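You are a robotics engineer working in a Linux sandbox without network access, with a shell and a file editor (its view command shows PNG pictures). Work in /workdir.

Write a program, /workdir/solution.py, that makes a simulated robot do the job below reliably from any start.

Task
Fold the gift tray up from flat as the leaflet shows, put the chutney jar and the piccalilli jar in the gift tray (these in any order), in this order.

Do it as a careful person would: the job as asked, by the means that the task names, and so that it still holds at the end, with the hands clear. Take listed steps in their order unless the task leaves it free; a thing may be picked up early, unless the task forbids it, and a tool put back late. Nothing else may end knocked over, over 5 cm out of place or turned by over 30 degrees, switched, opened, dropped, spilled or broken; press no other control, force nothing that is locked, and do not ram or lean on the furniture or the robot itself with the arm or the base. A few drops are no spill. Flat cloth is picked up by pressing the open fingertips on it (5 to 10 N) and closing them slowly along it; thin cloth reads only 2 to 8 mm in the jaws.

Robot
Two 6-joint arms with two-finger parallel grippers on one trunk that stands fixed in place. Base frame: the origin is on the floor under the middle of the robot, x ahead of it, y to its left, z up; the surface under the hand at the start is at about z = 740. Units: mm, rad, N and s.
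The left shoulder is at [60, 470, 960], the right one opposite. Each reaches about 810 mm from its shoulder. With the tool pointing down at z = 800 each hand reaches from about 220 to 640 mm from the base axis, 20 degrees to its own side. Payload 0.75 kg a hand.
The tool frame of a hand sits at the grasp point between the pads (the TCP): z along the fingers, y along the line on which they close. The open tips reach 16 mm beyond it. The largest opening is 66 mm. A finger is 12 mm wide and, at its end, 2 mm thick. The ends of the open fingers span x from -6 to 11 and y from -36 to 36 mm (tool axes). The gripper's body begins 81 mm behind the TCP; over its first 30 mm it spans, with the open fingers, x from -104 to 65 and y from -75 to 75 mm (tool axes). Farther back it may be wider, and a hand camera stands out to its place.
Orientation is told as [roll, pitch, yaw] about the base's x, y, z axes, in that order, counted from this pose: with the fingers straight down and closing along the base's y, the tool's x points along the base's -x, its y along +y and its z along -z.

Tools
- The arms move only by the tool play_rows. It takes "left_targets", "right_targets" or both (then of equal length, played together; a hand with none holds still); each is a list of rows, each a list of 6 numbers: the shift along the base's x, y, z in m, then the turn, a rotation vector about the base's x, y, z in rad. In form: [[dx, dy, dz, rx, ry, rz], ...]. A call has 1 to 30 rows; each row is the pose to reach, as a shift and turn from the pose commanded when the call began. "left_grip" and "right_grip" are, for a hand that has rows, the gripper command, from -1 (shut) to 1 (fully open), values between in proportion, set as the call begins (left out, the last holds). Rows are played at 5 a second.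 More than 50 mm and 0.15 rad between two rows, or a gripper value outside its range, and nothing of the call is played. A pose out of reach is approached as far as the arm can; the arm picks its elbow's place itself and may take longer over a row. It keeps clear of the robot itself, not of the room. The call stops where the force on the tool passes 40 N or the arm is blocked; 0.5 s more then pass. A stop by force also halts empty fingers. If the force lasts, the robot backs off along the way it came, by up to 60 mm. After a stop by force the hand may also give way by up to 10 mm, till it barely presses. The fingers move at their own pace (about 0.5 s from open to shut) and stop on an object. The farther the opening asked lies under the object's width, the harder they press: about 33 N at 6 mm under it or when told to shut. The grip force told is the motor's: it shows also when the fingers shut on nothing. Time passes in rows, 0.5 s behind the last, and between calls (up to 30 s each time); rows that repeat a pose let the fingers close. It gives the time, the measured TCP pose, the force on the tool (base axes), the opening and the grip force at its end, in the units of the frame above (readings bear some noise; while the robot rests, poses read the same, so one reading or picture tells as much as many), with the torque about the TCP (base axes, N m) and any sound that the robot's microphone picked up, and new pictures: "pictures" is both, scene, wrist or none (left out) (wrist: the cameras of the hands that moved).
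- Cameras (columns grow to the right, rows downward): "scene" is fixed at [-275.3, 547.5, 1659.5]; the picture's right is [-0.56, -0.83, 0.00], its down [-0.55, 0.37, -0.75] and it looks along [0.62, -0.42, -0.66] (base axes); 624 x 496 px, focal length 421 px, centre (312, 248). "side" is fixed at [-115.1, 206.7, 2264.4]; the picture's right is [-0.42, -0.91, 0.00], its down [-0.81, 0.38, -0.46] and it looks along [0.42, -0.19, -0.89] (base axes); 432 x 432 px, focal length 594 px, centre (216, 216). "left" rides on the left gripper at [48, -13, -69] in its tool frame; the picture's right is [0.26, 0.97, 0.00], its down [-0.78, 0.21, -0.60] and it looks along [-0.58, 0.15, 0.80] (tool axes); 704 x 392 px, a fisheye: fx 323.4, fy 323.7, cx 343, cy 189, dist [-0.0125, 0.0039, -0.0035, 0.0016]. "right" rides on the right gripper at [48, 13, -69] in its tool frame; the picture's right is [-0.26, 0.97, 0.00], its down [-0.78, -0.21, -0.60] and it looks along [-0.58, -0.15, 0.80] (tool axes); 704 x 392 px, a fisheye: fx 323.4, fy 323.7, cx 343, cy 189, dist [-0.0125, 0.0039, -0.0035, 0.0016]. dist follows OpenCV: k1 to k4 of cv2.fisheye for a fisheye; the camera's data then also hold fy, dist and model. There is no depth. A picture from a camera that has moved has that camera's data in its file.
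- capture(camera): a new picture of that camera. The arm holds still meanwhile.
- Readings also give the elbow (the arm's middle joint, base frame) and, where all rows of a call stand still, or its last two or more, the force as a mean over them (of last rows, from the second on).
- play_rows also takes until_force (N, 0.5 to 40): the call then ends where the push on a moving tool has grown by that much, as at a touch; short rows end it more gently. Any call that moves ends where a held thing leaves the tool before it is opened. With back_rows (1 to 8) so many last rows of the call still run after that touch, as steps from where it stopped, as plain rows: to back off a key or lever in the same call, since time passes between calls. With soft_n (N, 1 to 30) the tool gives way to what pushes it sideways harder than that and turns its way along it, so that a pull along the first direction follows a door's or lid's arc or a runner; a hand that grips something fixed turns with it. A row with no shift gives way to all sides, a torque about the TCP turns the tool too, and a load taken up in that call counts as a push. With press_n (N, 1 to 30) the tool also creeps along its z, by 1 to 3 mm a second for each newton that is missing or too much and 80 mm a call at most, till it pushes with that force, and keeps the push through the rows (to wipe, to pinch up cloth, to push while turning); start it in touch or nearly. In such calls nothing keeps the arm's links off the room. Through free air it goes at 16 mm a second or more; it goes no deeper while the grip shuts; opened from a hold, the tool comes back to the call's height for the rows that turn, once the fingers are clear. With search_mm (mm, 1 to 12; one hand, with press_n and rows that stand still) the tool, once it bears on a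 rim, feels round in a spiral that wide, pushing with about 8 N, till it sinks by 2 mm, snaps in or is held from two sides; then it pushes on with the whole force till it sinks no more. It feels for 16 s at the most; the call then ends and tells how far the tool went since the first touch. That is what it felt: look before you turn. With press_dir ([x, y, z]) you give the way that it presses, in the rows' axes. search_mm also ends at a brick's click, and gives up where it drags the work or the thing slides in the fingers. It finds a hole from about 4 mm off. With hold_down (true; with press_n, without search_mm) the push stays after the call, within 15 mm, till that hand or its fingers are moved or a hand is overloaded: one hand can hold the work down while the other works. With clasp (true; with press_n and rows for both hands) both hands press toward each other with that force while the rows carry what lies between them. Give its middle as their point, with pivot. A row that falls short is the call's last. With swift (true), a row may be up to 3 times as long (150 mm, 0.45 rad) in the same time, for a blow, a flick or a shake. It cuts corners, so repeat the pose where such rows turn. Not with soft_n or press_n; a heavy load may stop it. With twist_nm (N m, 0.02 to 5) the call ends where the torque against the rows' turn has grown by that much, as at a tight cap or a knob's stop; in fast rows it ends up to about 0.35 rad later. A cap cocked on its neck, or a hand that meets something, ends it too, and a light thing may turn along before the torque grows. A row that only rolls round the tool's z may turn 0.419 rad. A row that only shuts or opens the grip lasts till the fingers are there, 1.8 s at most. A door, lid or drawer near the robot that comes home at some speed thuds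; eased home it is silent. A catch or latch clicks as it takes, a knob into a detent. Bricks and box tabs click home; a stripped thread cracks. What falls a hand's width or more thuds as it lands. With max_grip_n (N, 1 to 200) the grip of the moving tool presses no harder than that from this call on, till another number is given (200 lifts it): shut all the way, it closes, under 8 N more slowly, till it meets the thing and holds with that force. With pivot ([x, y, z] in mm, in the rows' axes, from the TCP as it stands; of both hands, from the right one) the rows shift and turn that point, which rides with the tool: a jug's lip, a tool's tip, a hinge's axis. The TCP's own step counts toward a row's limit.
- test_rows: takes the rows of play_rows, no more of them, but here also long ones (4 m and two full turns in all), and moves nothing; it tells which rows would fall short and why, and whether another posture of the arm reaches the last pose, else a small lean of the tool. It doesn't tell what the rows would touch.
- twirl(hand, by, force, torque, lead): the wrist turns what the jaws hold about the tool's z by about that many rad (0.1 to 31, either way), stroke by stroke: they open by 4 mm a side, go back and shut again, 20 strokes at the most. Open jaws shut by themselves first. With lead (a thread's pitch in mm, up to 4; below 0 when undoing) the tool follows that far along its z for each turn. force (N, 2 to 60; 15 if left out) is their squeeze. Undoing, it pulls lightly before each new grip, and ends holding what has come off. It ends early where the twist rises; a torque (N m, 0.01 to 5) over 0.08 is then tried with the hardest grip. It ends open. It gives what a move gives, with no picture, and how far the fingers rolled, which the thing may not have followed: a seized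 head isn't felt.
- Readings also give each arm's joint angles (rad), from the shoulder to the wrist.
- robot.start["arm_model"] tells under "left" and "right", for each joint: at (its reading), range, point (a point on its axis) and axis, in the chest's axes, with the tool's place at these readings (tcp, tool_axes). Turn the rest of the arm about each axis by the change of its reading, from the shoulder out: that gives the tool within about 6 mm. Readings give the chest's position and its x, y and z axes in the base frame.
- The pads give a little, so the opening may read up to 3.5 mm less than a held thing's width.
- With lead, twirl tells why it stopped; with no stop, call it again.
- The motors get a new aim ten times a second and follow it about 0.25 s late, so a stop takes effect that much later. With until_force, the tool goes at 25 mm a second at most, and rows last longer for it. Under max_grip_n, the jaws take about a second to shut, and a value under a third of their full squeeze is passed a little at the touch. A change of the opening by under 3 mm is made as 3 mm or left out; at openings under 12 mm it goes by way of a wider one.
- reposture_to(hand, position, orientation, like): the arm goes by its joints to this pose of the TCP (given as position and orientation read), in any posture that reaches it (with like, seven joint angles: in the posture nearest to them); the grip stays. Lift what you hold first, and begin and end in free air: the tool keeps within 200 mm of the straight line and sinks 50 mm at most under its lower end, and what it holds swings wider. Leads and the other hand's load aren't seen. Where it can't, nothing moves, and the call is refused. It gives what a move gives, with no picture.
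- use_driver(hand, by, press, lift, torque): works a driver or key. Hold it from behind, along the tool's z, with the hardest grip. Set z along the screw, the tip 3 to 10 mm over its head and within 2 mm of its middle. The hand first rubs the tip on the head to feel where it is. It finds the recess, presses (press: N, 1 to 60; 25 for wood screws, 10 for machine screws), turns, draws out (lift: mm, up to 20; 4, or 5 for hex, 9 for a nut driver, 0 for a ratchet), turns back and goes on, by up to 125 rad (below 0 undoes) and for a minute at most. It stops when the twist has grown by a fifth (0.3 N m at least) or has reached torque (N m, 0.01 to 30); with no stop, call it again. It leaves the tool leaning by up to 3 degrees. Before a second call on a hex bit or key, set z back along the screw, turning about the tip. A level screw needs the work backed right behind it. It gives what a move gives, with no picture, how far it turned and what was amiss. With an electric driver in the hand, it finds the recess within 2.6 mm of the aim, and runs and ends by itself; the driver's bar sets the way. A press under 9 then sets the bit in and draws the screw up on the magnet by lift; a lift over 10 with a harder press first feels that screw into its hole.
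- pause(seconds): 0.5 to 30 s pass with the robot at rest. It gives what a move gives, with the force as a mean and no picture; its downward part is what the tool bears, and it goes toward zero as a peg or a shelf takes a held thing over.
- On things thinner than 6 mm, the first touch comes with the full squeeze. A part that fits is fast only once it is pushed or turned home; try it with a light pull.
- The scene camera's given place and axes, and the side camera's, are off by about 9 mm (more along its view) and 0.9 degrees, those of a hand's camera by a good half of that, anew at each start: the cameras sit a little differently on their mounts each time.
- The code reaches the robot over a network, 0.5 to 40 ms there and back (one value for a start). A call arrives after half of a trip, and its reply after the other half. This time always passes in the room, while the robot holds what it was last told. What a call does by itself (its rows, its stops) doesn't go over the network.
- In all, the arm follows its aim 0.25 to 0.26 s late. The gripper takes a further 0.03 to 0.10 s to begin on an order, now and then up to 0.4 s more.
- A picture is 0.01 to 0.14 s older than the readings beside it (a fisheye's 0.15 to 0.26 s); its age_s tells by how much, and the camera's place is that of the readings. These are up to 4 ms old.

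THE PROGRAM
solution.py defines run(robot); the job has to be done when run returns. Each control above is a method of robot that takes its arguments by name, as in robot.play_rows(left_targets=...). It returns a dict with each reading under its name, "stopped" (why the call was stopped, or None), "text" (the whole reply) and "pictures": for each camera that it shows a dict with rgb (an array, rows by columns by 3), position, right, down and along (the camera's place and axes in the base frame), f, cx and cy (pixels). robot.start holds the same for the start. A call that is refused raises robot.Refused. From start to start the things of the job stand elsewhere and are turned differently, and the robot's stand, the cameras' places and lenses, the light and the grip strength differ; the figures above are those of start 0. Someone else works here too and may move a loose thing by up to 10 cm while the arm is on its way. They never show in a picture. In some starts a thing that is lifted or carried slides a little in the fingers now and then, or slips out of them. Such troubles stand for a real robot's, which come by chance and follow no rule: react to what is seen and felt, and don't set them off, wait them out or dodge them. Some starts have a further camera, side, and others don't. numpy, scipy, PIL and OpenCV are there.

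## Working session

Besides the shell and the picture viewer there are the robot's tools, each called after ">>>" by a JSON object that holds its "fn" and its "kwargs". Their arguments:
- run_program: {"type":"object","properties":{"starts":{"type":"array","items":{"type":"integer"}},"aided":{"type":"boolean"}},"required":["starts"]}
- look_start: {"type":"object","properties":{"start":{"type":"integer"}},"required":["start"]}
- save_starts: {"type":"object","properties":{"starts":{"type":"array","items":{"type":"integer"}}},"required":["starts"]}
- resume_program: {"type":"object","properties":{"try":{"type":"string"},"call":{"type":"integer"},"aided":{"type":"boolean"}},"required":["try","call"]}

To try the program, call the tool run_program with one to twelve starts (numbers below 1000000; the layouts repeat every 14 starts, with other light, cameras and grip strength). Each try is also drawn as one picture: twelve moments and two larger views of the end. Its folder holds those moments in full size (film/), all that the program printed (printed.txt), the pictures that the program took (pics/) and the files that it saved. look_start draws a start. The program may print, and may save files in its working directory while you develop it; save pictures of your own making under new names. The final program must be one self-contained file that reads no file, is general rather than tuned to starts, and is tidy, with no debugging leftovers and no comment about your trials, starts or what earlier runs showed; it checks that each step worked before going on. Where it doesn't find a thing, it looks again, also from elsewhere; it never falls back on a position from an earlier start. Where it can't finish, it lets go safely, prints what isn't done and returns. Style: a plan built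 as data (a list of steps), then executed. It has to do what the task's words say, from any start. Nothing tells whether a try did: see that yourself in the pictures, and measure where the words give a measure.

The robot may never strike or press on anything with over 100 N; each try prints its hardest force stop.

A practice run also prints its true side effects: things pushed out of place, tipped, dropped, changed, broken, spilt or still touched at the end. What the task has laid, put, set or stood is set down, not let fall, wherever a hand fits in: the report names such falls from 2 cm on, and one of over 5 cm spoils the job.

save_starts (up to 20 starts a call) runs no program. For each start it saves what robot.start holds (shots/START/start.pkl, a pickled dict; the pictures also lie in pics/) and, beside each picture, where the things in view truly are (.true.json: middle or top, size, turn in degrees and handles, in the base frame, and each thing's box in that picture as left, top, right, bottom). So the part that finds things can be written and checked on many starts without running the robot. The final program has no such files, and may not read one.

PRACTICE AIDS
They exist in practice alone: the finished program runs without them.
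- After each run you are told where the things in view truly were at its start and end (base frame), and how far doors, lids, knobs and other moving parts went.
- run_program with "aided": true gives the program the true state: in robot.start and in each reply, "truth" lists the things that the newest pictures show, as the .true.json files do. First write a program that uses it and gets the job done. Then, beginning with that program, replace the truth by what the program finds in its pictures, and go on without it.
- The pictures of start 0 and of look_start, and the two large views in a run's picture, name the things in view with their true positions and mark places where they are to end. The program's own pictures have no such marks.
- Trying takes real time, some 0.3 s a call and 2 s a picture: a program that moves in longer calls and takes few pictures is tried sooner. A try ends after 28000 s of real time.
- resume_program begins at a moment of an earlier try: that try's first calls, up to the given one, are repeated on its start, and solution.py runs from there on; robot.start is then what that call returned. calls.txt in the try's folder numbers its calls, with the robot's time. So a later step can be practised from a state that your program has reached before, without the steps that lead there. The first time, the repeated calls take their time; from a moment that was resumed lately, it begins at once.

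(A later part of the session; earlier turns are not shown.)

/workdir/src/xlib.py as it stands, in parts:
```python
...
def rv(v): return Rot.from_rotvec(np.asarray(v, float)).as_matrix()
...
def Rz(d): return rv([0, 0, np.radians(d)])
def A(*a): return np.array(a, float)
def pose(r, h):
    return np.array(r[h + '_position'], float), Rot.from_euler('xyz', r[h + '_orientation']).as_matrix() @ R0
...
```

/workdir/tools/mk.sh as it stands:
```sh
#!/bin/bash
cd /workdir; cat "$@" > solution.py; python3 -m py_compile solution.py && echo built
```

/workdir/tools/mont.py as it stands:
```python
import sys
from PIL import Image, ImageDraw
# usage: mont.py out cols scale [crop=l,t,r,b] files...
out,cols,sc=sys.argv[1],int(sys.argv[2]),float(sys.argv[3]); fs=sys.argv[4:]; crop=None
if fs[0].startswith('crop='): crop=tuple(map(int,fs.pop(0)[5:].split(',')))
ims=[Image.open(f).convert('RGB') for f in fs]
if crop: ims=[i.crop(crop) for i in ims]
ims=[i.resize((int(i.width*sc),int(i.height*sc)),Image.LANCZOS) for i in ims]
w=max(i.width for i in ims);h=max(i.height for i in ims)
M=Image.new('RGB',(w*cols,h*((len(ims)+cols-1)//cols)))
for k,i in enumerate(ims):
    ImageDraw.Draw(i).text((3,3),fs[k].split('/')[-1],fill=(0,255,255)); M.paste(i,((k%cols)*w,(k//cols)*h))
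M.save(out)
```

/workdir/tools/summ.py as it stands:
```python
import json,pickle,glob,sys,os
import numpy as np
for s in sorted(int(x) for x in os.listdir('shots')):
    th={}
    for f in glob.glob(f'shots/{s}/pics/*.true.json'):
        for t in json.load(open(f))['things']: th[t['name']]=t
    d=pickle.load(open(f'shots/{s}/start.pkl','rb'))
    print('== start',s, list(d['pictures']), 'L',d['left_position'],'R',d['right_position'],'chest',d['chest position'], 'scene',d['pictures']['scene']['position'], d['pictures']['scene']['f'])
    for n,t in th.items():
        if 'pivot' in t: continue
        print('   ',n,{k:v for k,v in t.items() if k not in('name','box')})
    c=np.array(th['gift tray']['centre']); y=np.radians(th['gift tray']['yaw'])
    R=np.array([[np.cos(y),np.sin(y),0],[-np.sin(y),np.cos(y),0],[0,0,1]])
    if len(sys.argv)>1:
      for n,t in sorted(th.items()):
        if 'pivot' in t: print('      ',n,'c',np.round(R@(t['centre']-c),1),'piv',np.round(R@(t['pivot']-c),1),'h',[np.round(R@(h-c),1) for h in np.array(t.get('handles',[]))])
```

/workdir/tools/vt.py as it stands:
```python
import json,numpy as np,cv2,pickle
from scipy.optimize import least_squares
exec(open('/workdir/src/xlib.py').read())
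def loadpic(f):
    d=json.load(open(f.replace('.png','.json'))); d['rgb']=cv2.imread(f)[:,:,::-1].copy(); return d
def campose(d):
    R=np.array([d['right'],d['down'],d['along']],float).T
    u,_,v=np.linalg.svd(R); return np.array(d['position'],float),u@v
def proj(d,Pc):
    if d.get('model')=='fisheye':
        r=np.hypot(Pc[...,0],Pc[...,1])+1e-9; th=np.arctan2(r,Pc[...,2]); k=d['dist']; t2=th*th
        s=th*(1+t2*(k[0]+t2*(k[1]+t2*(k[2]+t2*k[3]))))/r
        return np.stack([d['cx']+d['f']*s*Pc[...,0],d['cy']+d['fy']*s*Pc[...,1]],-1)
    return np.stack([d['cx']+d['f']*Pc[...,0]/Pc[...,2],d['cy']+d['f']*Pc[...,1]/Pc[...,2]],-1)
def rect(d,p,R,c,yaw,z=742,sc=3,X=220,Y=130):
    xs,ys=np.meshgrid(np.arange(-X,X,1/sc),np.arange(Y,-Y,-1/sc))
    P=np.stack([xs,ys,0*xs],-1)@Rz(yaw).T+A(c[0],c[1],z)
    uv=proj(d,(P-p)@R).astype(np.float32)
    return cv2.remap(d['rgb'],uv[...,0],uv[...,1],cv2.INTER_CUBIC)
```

View /workdir/view/a.png

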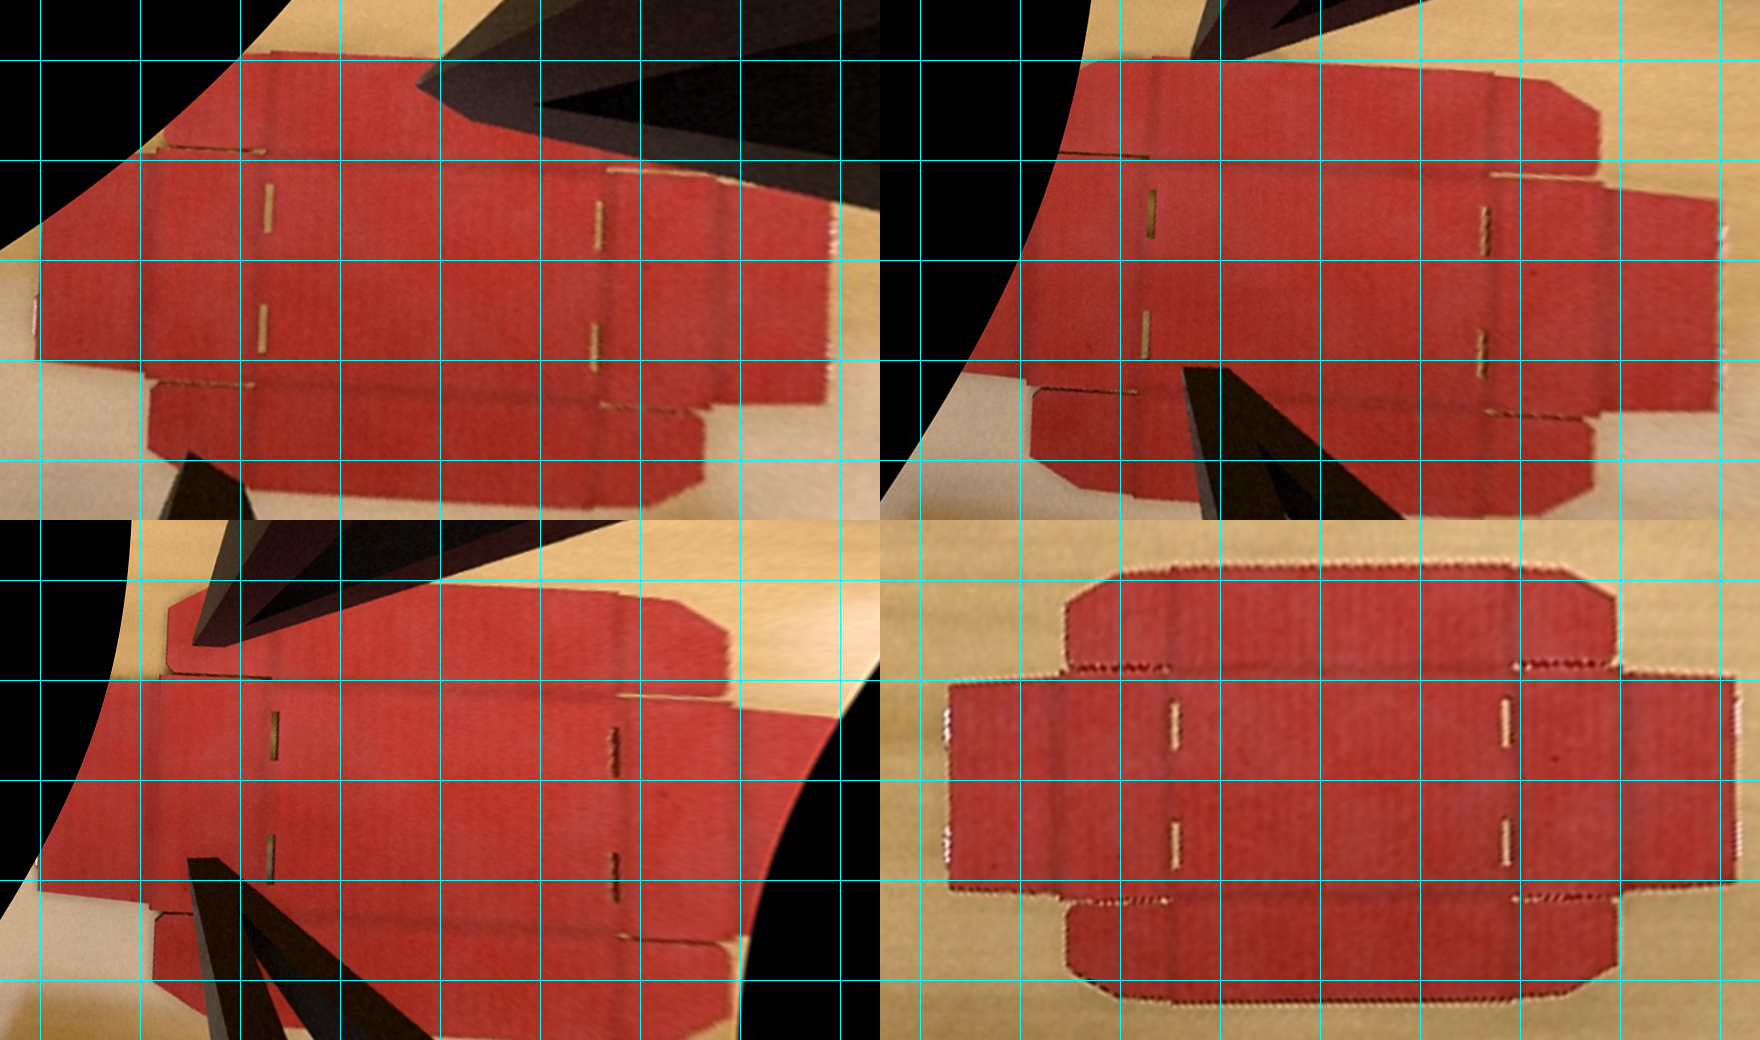

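```bash
cd /workdir; cat > /tmp/cal.py <<'E'
exec(open('/workdir/tools/vt.py').read())
from scipy.ndimage import map_coordinates
np.set_printoptions(precision=2)
names='wx wy ex0 ey0 ex1 ey1 ex2 ey2 ey3 ox oy iy0 ix iy1 sx0 sx1 sy0 sy1 eb'.split()
g0=A(84.5,108,84.5,106,112,104,137,88,61,139,56,53.5,195,50.5,80.5,84.5,18,42,58)
def segs(g):
    G=dict(zip(names,g)); S=[]
    q=[((0,G['wy']),(80,G['wy'])),((88,G['ey0']),(G['ex1'],G['ey1'])),((G['ex1'],G['ey1']),(G['ex2'],G['ey2'])),((G['ex2'],G['ey2']),(G['ex2'],63)),
       ((145,G['iy0']),(G['ix'],G['iy1'])),((G['ix'],50),(G['ix'],44)),((G['ix'],16),(G['ix'],0)),
       ((G['sx0'],G['sy1']),(G['sx0'],G['sy0'])),((G['sx1'],G['sy0']),(G['sx1'],G['sy1'])),((G['sx0'],G['sy0']),(G['sx1'],G['sy0'])),((G['sx1'],G['sy1']),(G['sx0'],G['sy1'])),
       ((130,G['eb']),(90,G['eb'])),((90,G['oy']),(130,G['oy']))]
    ns=[10,6,6,6,10,2,3,5,5,1,1,5,5]
    P=[];N=[];K=[]
    for sx in(1,-1):
      for sy in(1,-1):
        for k,((a,b),n) in enumerate(zip(q,ns)):
            a=A(*a);b=A(*b);t=(b-a)/np.linalg.norm(b-a); nn=A(-t[1],t[0])
            for u in (np.arange(n)+1)/(n+1):
                P.append([*((a+u*(b-a))*(sx,sy)),0]);N.append([*(nn*(sx,sy)),0]);K.append(k)
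    return np.array(P),np.array(N),np.array(K)
pics=[loadpic(f'/workdir/runs/004_start2/pics/{f}.png') for f in ['002_right','004_right','005_right','006_right','008_right']]+[loadpic(f'/workdir/runs/003_start2/pics/{f}.png') for f in ['003_right','000_right','001_right']]
Rt=Rz(91);ct=A(474,33,742)
for d in pics:
    p,R=campose(d); d['p']=Rt.T@(p-ct); d['R']=Rt.T@R
    f=d['rgb'].astype(np.float32); d['q']=f[...,1]/(f[...,0]+1); d['v']=f[...,0]
def pr(d,x,P): return proj(d,(P-d['p']-x[:3])@(rv(x[3:])@d['R']))
X=np.zeros((len(pics),6)); g=g0.copy()
for it,reach in enumerate([30,20,12,8,5,3,3,2,2,2]):
    P,N,K=segs(g); obs=[]
    for d,x in zip(pics,X):
        uv=pr(d,x,P); T=np.cross(N,[0,0,1]); t=pr(d,x,P+.1*T)-uv; n=np.stack([t[:,1],-t[:,0]],1); n/=np.linalg.norm(n,axis=1)[:,None]; n*=np.sign(((pr(d,x,P+.1*N)-uv)*n).sum(1))[:,None]
        s=np.arange(-reach-1,reach+1.01,.25); S=uv[:,None]+n[:,None]*s[None,:,None]
        q=map_coordinates(d['q'],[S[...,1],S[...,0]],order=1); v=map_coordinates(d['v'],[S[...,1],S[...,0]],order=1)
        cr=(q[:,:-1]<.52)&(q[:,1:]>=.52); sc=np.where(cr,np.abs(s[:-1])[None],99); j=sc.argmin(1); i=np.arange(len(P))
        ok=(sc[i,j]<99)&(v[i,np.minimum(j+8,len(s)-1)]>100)&(v[i,np.maximum(j-8,0)]>100)
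        if reach>5: ok&=K<7
        off=s[j]+.25*(.52-q[i,j])/(q[i,j+1]-q[i,j]+1e-9)
        obs.append((ok,uv+n*off[:,None],n))
    def res(z):
        gg=z[:len(g)] if reach<6 else g; P,_,_=segs(gg); r=[(z[:len(g)]-g0)/5]
        for d,x,(ok,m,n) in zip(pics,z[len(g):].reshape(-1,6),obs):
            r+=[((pr(d,x,P)-m)*n).sum(1)[ok], x/A(20,20,20,.1,.1,.1)]
        r.append([(z[names.index('wy')]-108)*20])
        return np.concatenate(r)
    z=least_squares(res,np.r_[g,X.ravel()],loss='soft_l1',f_scale=max(.3,reach/6),x_scale=np.r_[np.ones(len(g)),np.tile(A(1,1,1,.005,.005,.005),len(pics))],max_nfev=15)
    g=z.x[:len(g)];X=z.x[len(g):].reshape(-1,6)
    print(reach,np.median(np.abs(z.fun)),len(z.fun))
print(dict(zip(names,np.round(g,1).tolist())))
for x in X: print(x[:3],np.degrees(x[3:]))
out=[]
for k in (2,4,3):
    d=pics[k];x=X[k]
    im=rect(d,d['p']+x[:3],rv(x[3:])@d['R'],(-130,0),0,z=0,sc=4,X=75,Y=115)
    for p in segs(g)[0]: cv2.circle(im,(int((p[0]+205)*4),int((115-p[1])*4)),1,(0,255,255),-1)
    out.append(im)
cv2.imwrite('/workdir/view/a.png',np.hstack(out)[:,:,::-1])
E
time python3 /tmp/cal.py
```

```text
30 0.36073368224660257 841
20 0.2619017823844977 850
12 0.26114940651576357 851
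8 0.25219888672884416 851
5 0.11231470965127291 1137
3 0.11030091273920226 1140
3 0.11045472185751432 1140
2 0.10712805068738063 1140
2 0.10701285226075763 1140
2 0.1070326511116625 1140
{'wx': 84.5, 'wy': 108.0, 'ex0': 84.5, 'ey0': 106.3, 'ex1': 110.4, 'ey1': 104.8, 'ex2': 135.3, 'ey2': 90.7, 'ey3': 61.0, 'ox': 139.0, 'oy': 57.1, 'iy0': 53.6, 'ix': 193.1, 'iy1': 50.9, 'sx0': 79.7, 'sx1': 82.9, 'sy0': 18.3, 'sy1': 41.4, 'eb': 58.7}
[ 4.9  -4.62 -0.31] [1.23 0.64 2.87]
[ 4.5  -0.78 -1.19] [1.23 0.6  2.88]
[ 4.68 -0.32 -1.97] [1.47 0.6  2.78]
[ -0.66 -10.23  -2.14] [1.41 0.48 2.72]
[ -0.46 -10.97  -1.22] [1.53 0.53 2.72]
[-2.24 -7.18 -9.1 ] [2.11 0.79 2.71]
[  0.2  -10.05  -1.1 ] [1.23 0.68 2.8 ]
[  0.54 -10.18  -0.15] [1.45 0.63 2.76]
real	0m6.394s
user	0m10.661s
sys	0m0.124s
```

View /workdir/view/a.png

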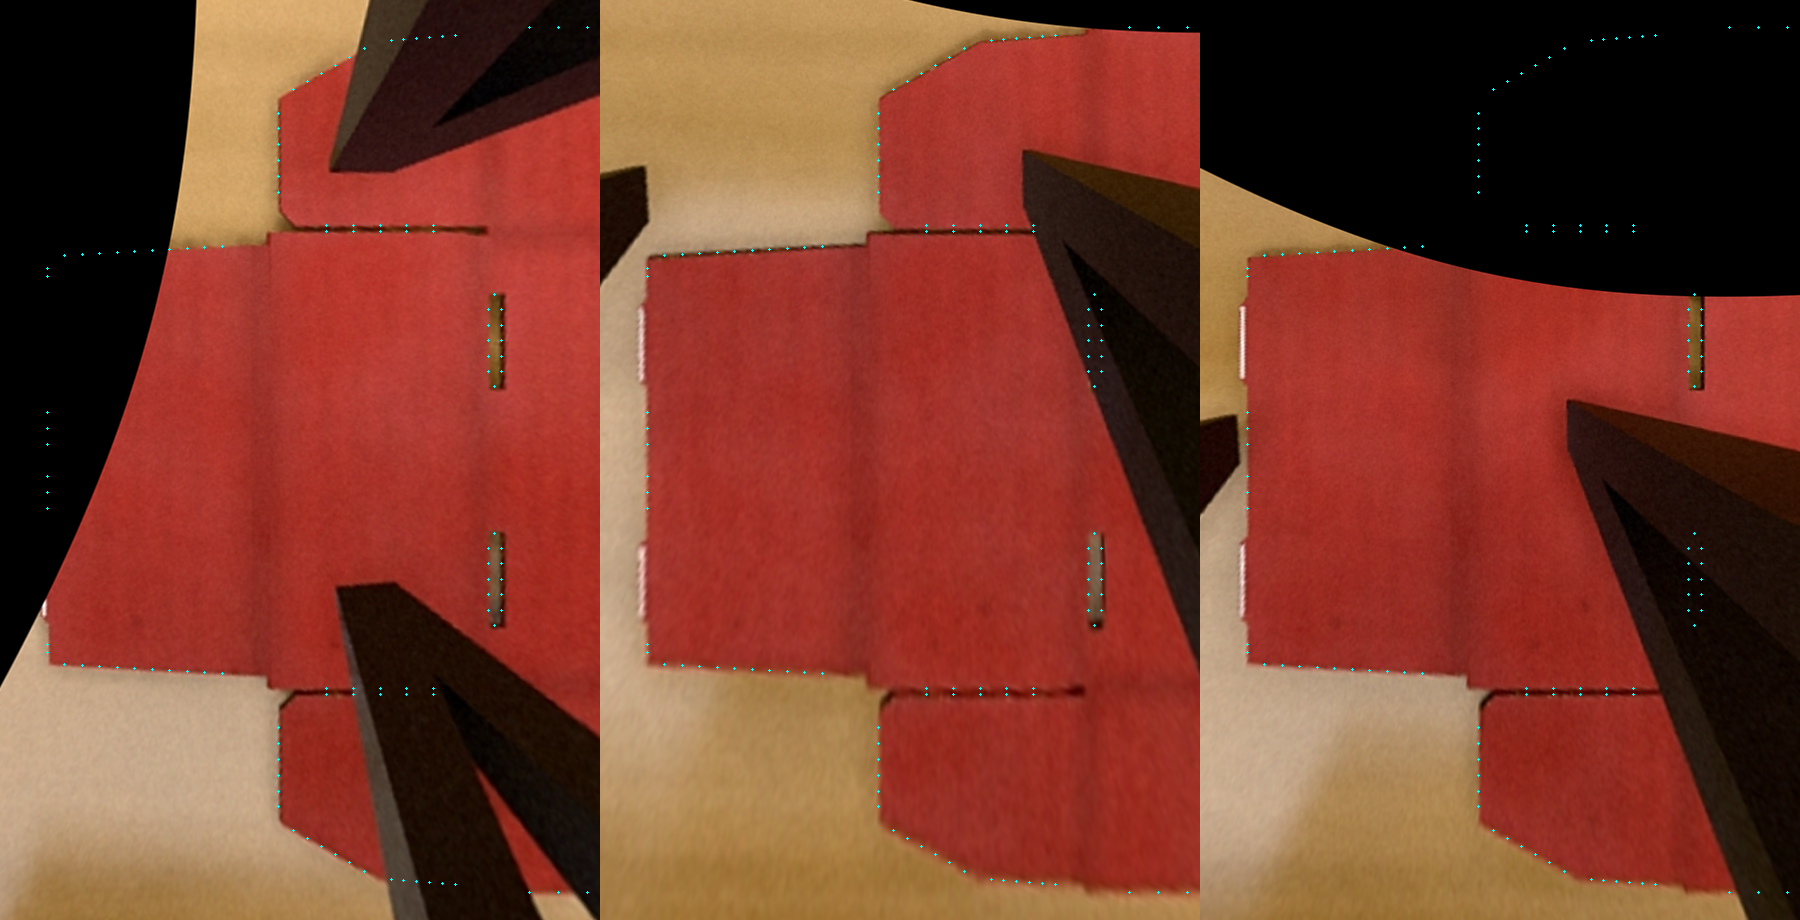

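```bash
cd /workdir
python3 tools/mont.py view/a.png 3 2 crop=160,50,500,260 shots/{0,1,3,4,5,7}/pics/000_right.png shots/{1,3,4,5,7,8}/pics/000_left.png runs/004_start2/pics/0{29,32,34}_right.png
```

```text
(no output)
```

View /workdir/view/a.png

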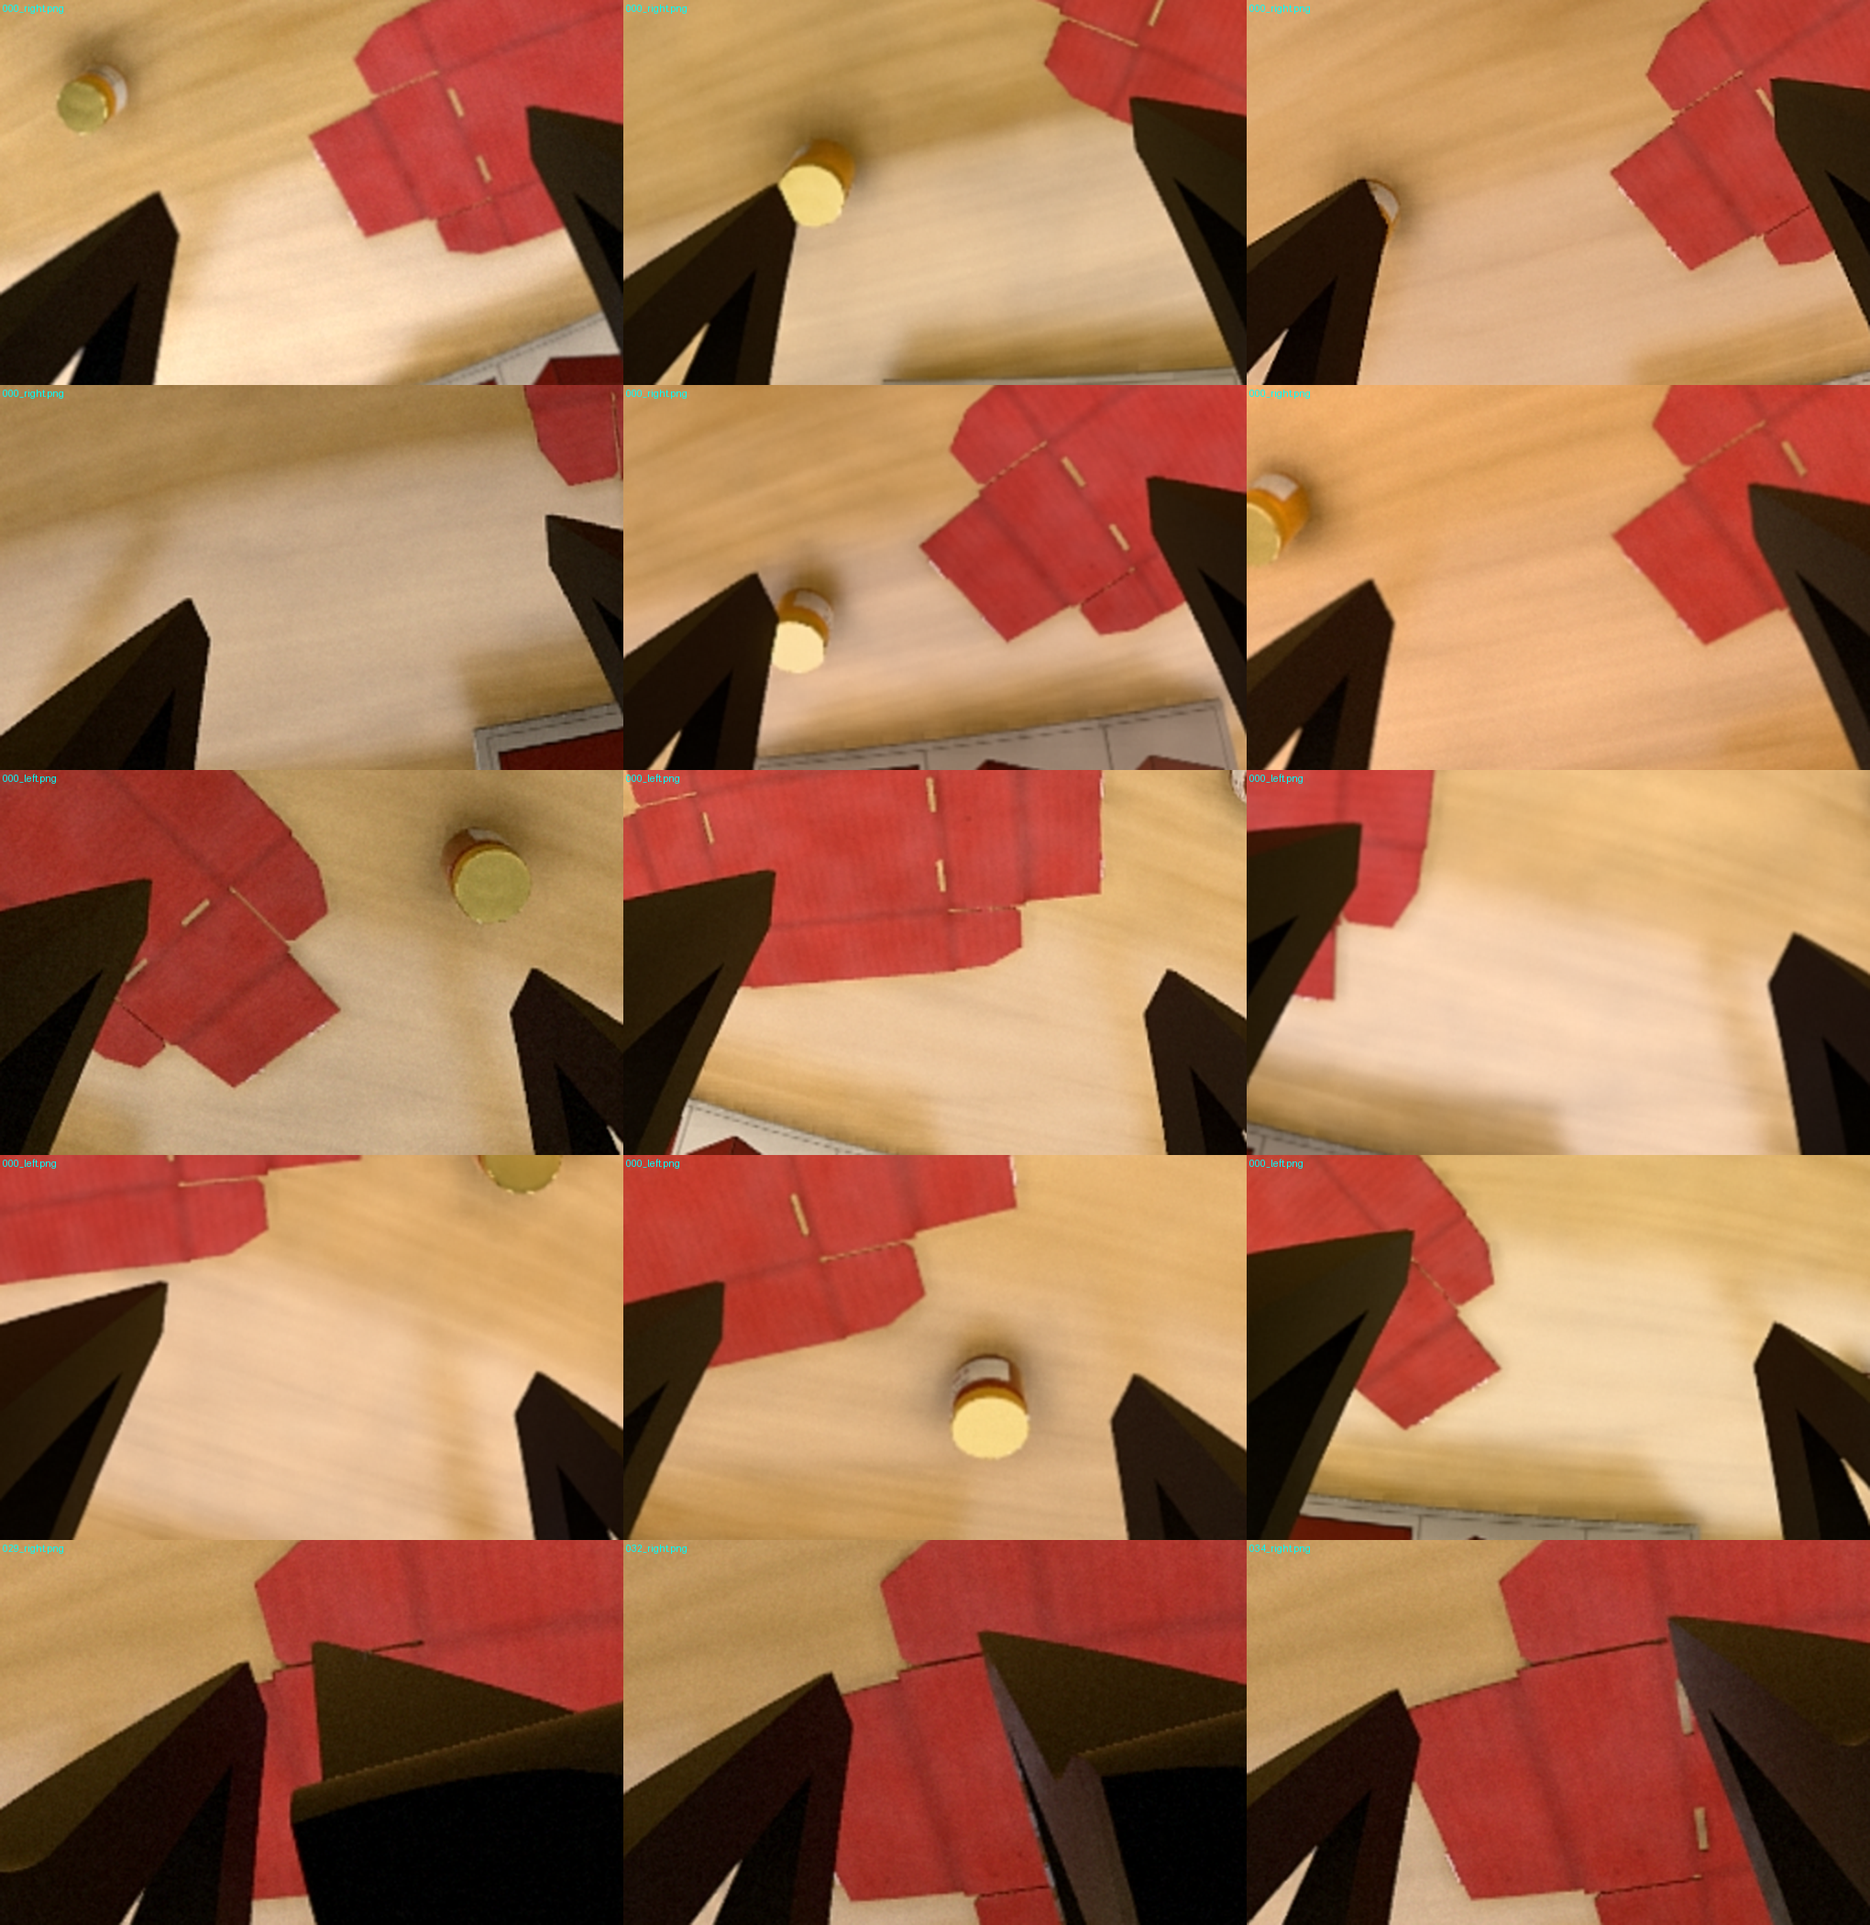

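```bash
cd /workdir; cat > /tmp/fcal.py <<'E'
exec(open('/workdir/tools/vt.py').read())
from scipy.ndimage import map_coordinates
np.set_printoptions(precision=2)
obs=[];cams=[]
for s in range(14):
    st=pickle.load(open(f'/workdir/shots/{s}/start.pkl','rb'))
    for h in('left','right'):
        d=st['pictures'][h]; p,H=pose(st,h); cp,cR=campose(d)
        if s<4: print(s,h,H.T@(cp-p),(H.T@cR)[:,2],d['f'],d['cx'],d['cy'],d['dist'])
        if (s,h) in [(0,'left'),(9,'left'),(6,'right')]: continue
        cams.append((H.T@(cp-p),H.T@cR,s,h)); obs.append((len(cams)-1,d,66.0))
        if (s,h)==(2,'right'):
            for f,w in(('034',42.8),('032',23.1),('029',9.9)): obs.append((len(cams)-1,loadpic(f'/workdir/runs/004_start2/pics/{f}_right.png'),w))
# geometry: A(inner near tip) B(inner far tip) outer near edge C0->C1, far inner edge end D
g0=A(-6,0,-16, 5,0,-16, 1.2, -19,14,30, 16,3,30)
def model(g,w,sides=(1,-1)):
    Aa=g[0:3];B=g[3:6];C0=Aa+A(0,g[6],0);C1=g[7:10];D=g[10:13]
    P=[];T=[];K=[]
    for sy in sides:
        for k,(a,b,us) in enumerate([(C0,C1,np.linspace(.05,.8,12)),(Aa,B,np.linspace(.2,.8,6)),(B,D,np.linspace(.05,.9,12))]):
            for u in us:
                P.append((a+u*(b-a)+A(0,w/2,0))*A(1,sy,1));T.append((b-a)*A(1,sy,1)/np.linalg.norm(b-a));K.append((k,sy))
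    return np.array(P),np.array(T),np.array(K)
def pr(d,c,x,P): return proj(d,(P-c[0]-x[:3])@(rv(x[3:])@c[1]))
X=np.zeros((len(cams),6));g=g0.copy()
for reach in [30,25,15,8,5,3,3]:
    O=[]
    for ci,d,w in obs:
        P,T,K=model(g,w); c=cams[ci];x=X[ci]
        uv=pr(d,c,x,P);t=pr(d,c,x,P+.1*T)-uv;n=np.stack([t[:,1],-t[:,0]],1);n/=np.linalg.norm(n,axis=1)[:,None]
        ins=pr(d,c,x,np.array([[0,sy*(w/2+3),10] for sy in K[:,1]]));n*=np.sign(((uv-ins)*n).sum(1))[:,None]
        s=np.arange(-reach-3,reach+3.01,.25);S=uv[:,None]+n[:,None]*s[None,:,None]
        v=map_coordinates(d['rgb'][...,0].astype(float),[S[...,1],S[...,0]],order=1)
        gr=v[:,8:]-v[:,:-8]; gr[v[:,:-8]>110]=0; j=gr[:,4:-4].argmax(1)+4; i=np.arange(len(P)); ok=gr[i,j]>50
        lo=v[i,np.maximum(j-6,0)];hi=v[i,np.minimum(j+14,len(s)-1)]
        off=np.array([s[min(jj+12,len(s)-1)]-.25*np.clip((v[ii,jj-4:jj+12]-l)/(hh-l+1e-6),0,1).sum()-.125 for ii,jj,l,hh in zip(i,j,lo,hi)])
        if w<40: ok&=~((K[:,1]==1)&(K[:,0]>0))
        if w<20: ok&=~((K[:,1]==1)&(np.arange(len(P))%30>6))
        O.append((ok,uv+n*off[:,None],n))
    def res(z):
        gg=z[:13];xs=z[13:].reshape(-1,6);r=[(gg-g0)/A(5,5,5,5,5,5,1,8,8,.01,8,8,.01),(xs/A(3,3,3,.005,.005,.005)*.3).ravel()]
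        M={w:model(gg,w)[0] for w in {o[2] for o in obs}}
        for (ci,d,w),(ok,m,n) in zip(obs,O): r.append(((pr(d,cams[ci],xs[ci],M[w])-m)*n).sum(1)[ok])
        r[0]=r[0]*.3
        return np.concatenate(r)
    z=least_squares(res,np.r_[g,X.ravel()],loss='soft_l1',f_scale=max(.5,reach/6),x_scale=np.r_[np.ones(13),np.tile(A(1,1,1,.005,.005,.005),len(cams))],max_nfev=10)
    g=z.x[:13];X=z.x[13:].reshape(-1,6);print(reach,np.median(np.abs(z.fun[163:])),len(z.fun),g)
print(X[:,:3].std(0),np.degrees(X[:,3:]).std(0)); print(np.c_[X[:,:3],np.degrees(X[:,3:])][:8])
E
time python3 /tmp/fcal.py
```

```text
0 left [-48.45 -12.33  69.92] [ 0.58  0.15 -0.8 ] 323.4 343.0 189.0 [-0.01  0.   -0.    0.  ]
0 right [-47.74  12.86  69.19] [ 0.58 -0.15 -0.8 ] 323.4 343.0 189.0 [-0.01  0.   -0.    0.  ]
1 left [-47.27 -12.71  69.66] [ 0.58  0.15 -0.8 ] 323.4 343.0 189.0 [-0.01  0.   -0.    0.  ]
1 right [-47.84  12.73  69.17] [ 0.58 -0.15 -0.8 ] 323.4 343.0 189.0 [-0.01  0.   -0.    0.  ]
2 left [-47.52 -13.35  69.52] [ 0.58  0.15 -0.8 ] 323.4 343.0 189.0 [-0.01  0.   -0.    0.  ]
2 right [-48.02  12.81  69.08] [ 0.58 -0.15 -0.8 ] 323.4 343.0 189.0 [-0.01  0.   -0.    0.  ]
3 left [-48.53 -12.41  69.42] [ 0.58  0.15 -0.8 ] 323.4 343.0 189.0 [-0.01  0.   -0.    0.  ]
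3 right [-47.44  12.41  68.92] [ 0.58 -0.15 -0.8 ] 323.4 343.0 189.0 [-0.01  0.   -0.    0.  ]
30 0.5826533777997422 1637 [ -5.15   0.2  -30.11   4.77   1.57 -26.74   9.61 -15.83  42.46  30.01  26.     7.85  29.99]
25 0.28032639146844684 1634 [ -8.3   -1.39 -23.6    1.55  -0.2  -24.64   4.1  -18.37  29.18  30.01  20.72   4.96  29.99]
15 0.0943919688521897 1719 [ -8.1    0.28 -19.85   1.72   0.11 -19.29   1.27 -18.65  21.59  30.    19.09   4.82  30.  ]
8 0.08897169583571027 1765 [ -8.06   0.14 -17.76   1.59  -0.01 -17.39   1.9  -17.73  22.44  30.    18.71   4.69  30.  ]
5 0.08300448770680874 1763 [ -7.98   0.13 -17.95   1.68  -0.02 -17.57   1.91 -17.71  22.45  30.    18.82   4.69  30.  ]
3 0.07590229492894017 1760 [ -7.88   0.12 -17.84   1.8   -0.03 -17.53   1.95 -17.58  22.43  30.    18.96   4.7   30.  ]
3 0.07668710257282273 1759 [ -7.88   0.12 -17.84   1.8   -0.02 -17.55   1.95 -17.58  22.43  30.    18.96   4.7   30.  ]
[4.42 2.71 4.75] [0.26 0.35 0.29]
[[-2.7  -0.49  3.19 -0.5   0.22  0.26]
 [-2.14 -1.11 -1.19  0.38 -0.12 -0.23]
 [-2.17  1.77  7.86 -0.28  0.32 -0.12]
 [-2.28  0.23  9.26  0.31  0.32  0.2 ]
 [ 9.06  4.15 -4.68 -0.02  0.14 -0.02]
 [ 0.85 -2.18 -4.24  0.01 -0.44  0.53]
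 [ 5.05  0.77 -4.58 -0.14  0.11  0.21]
 [ 9.98  3.13 -9.17  0.03  0.33  0.52]]
real	0m23.751s
user	0m27.951s
sys	0m0.187s
```

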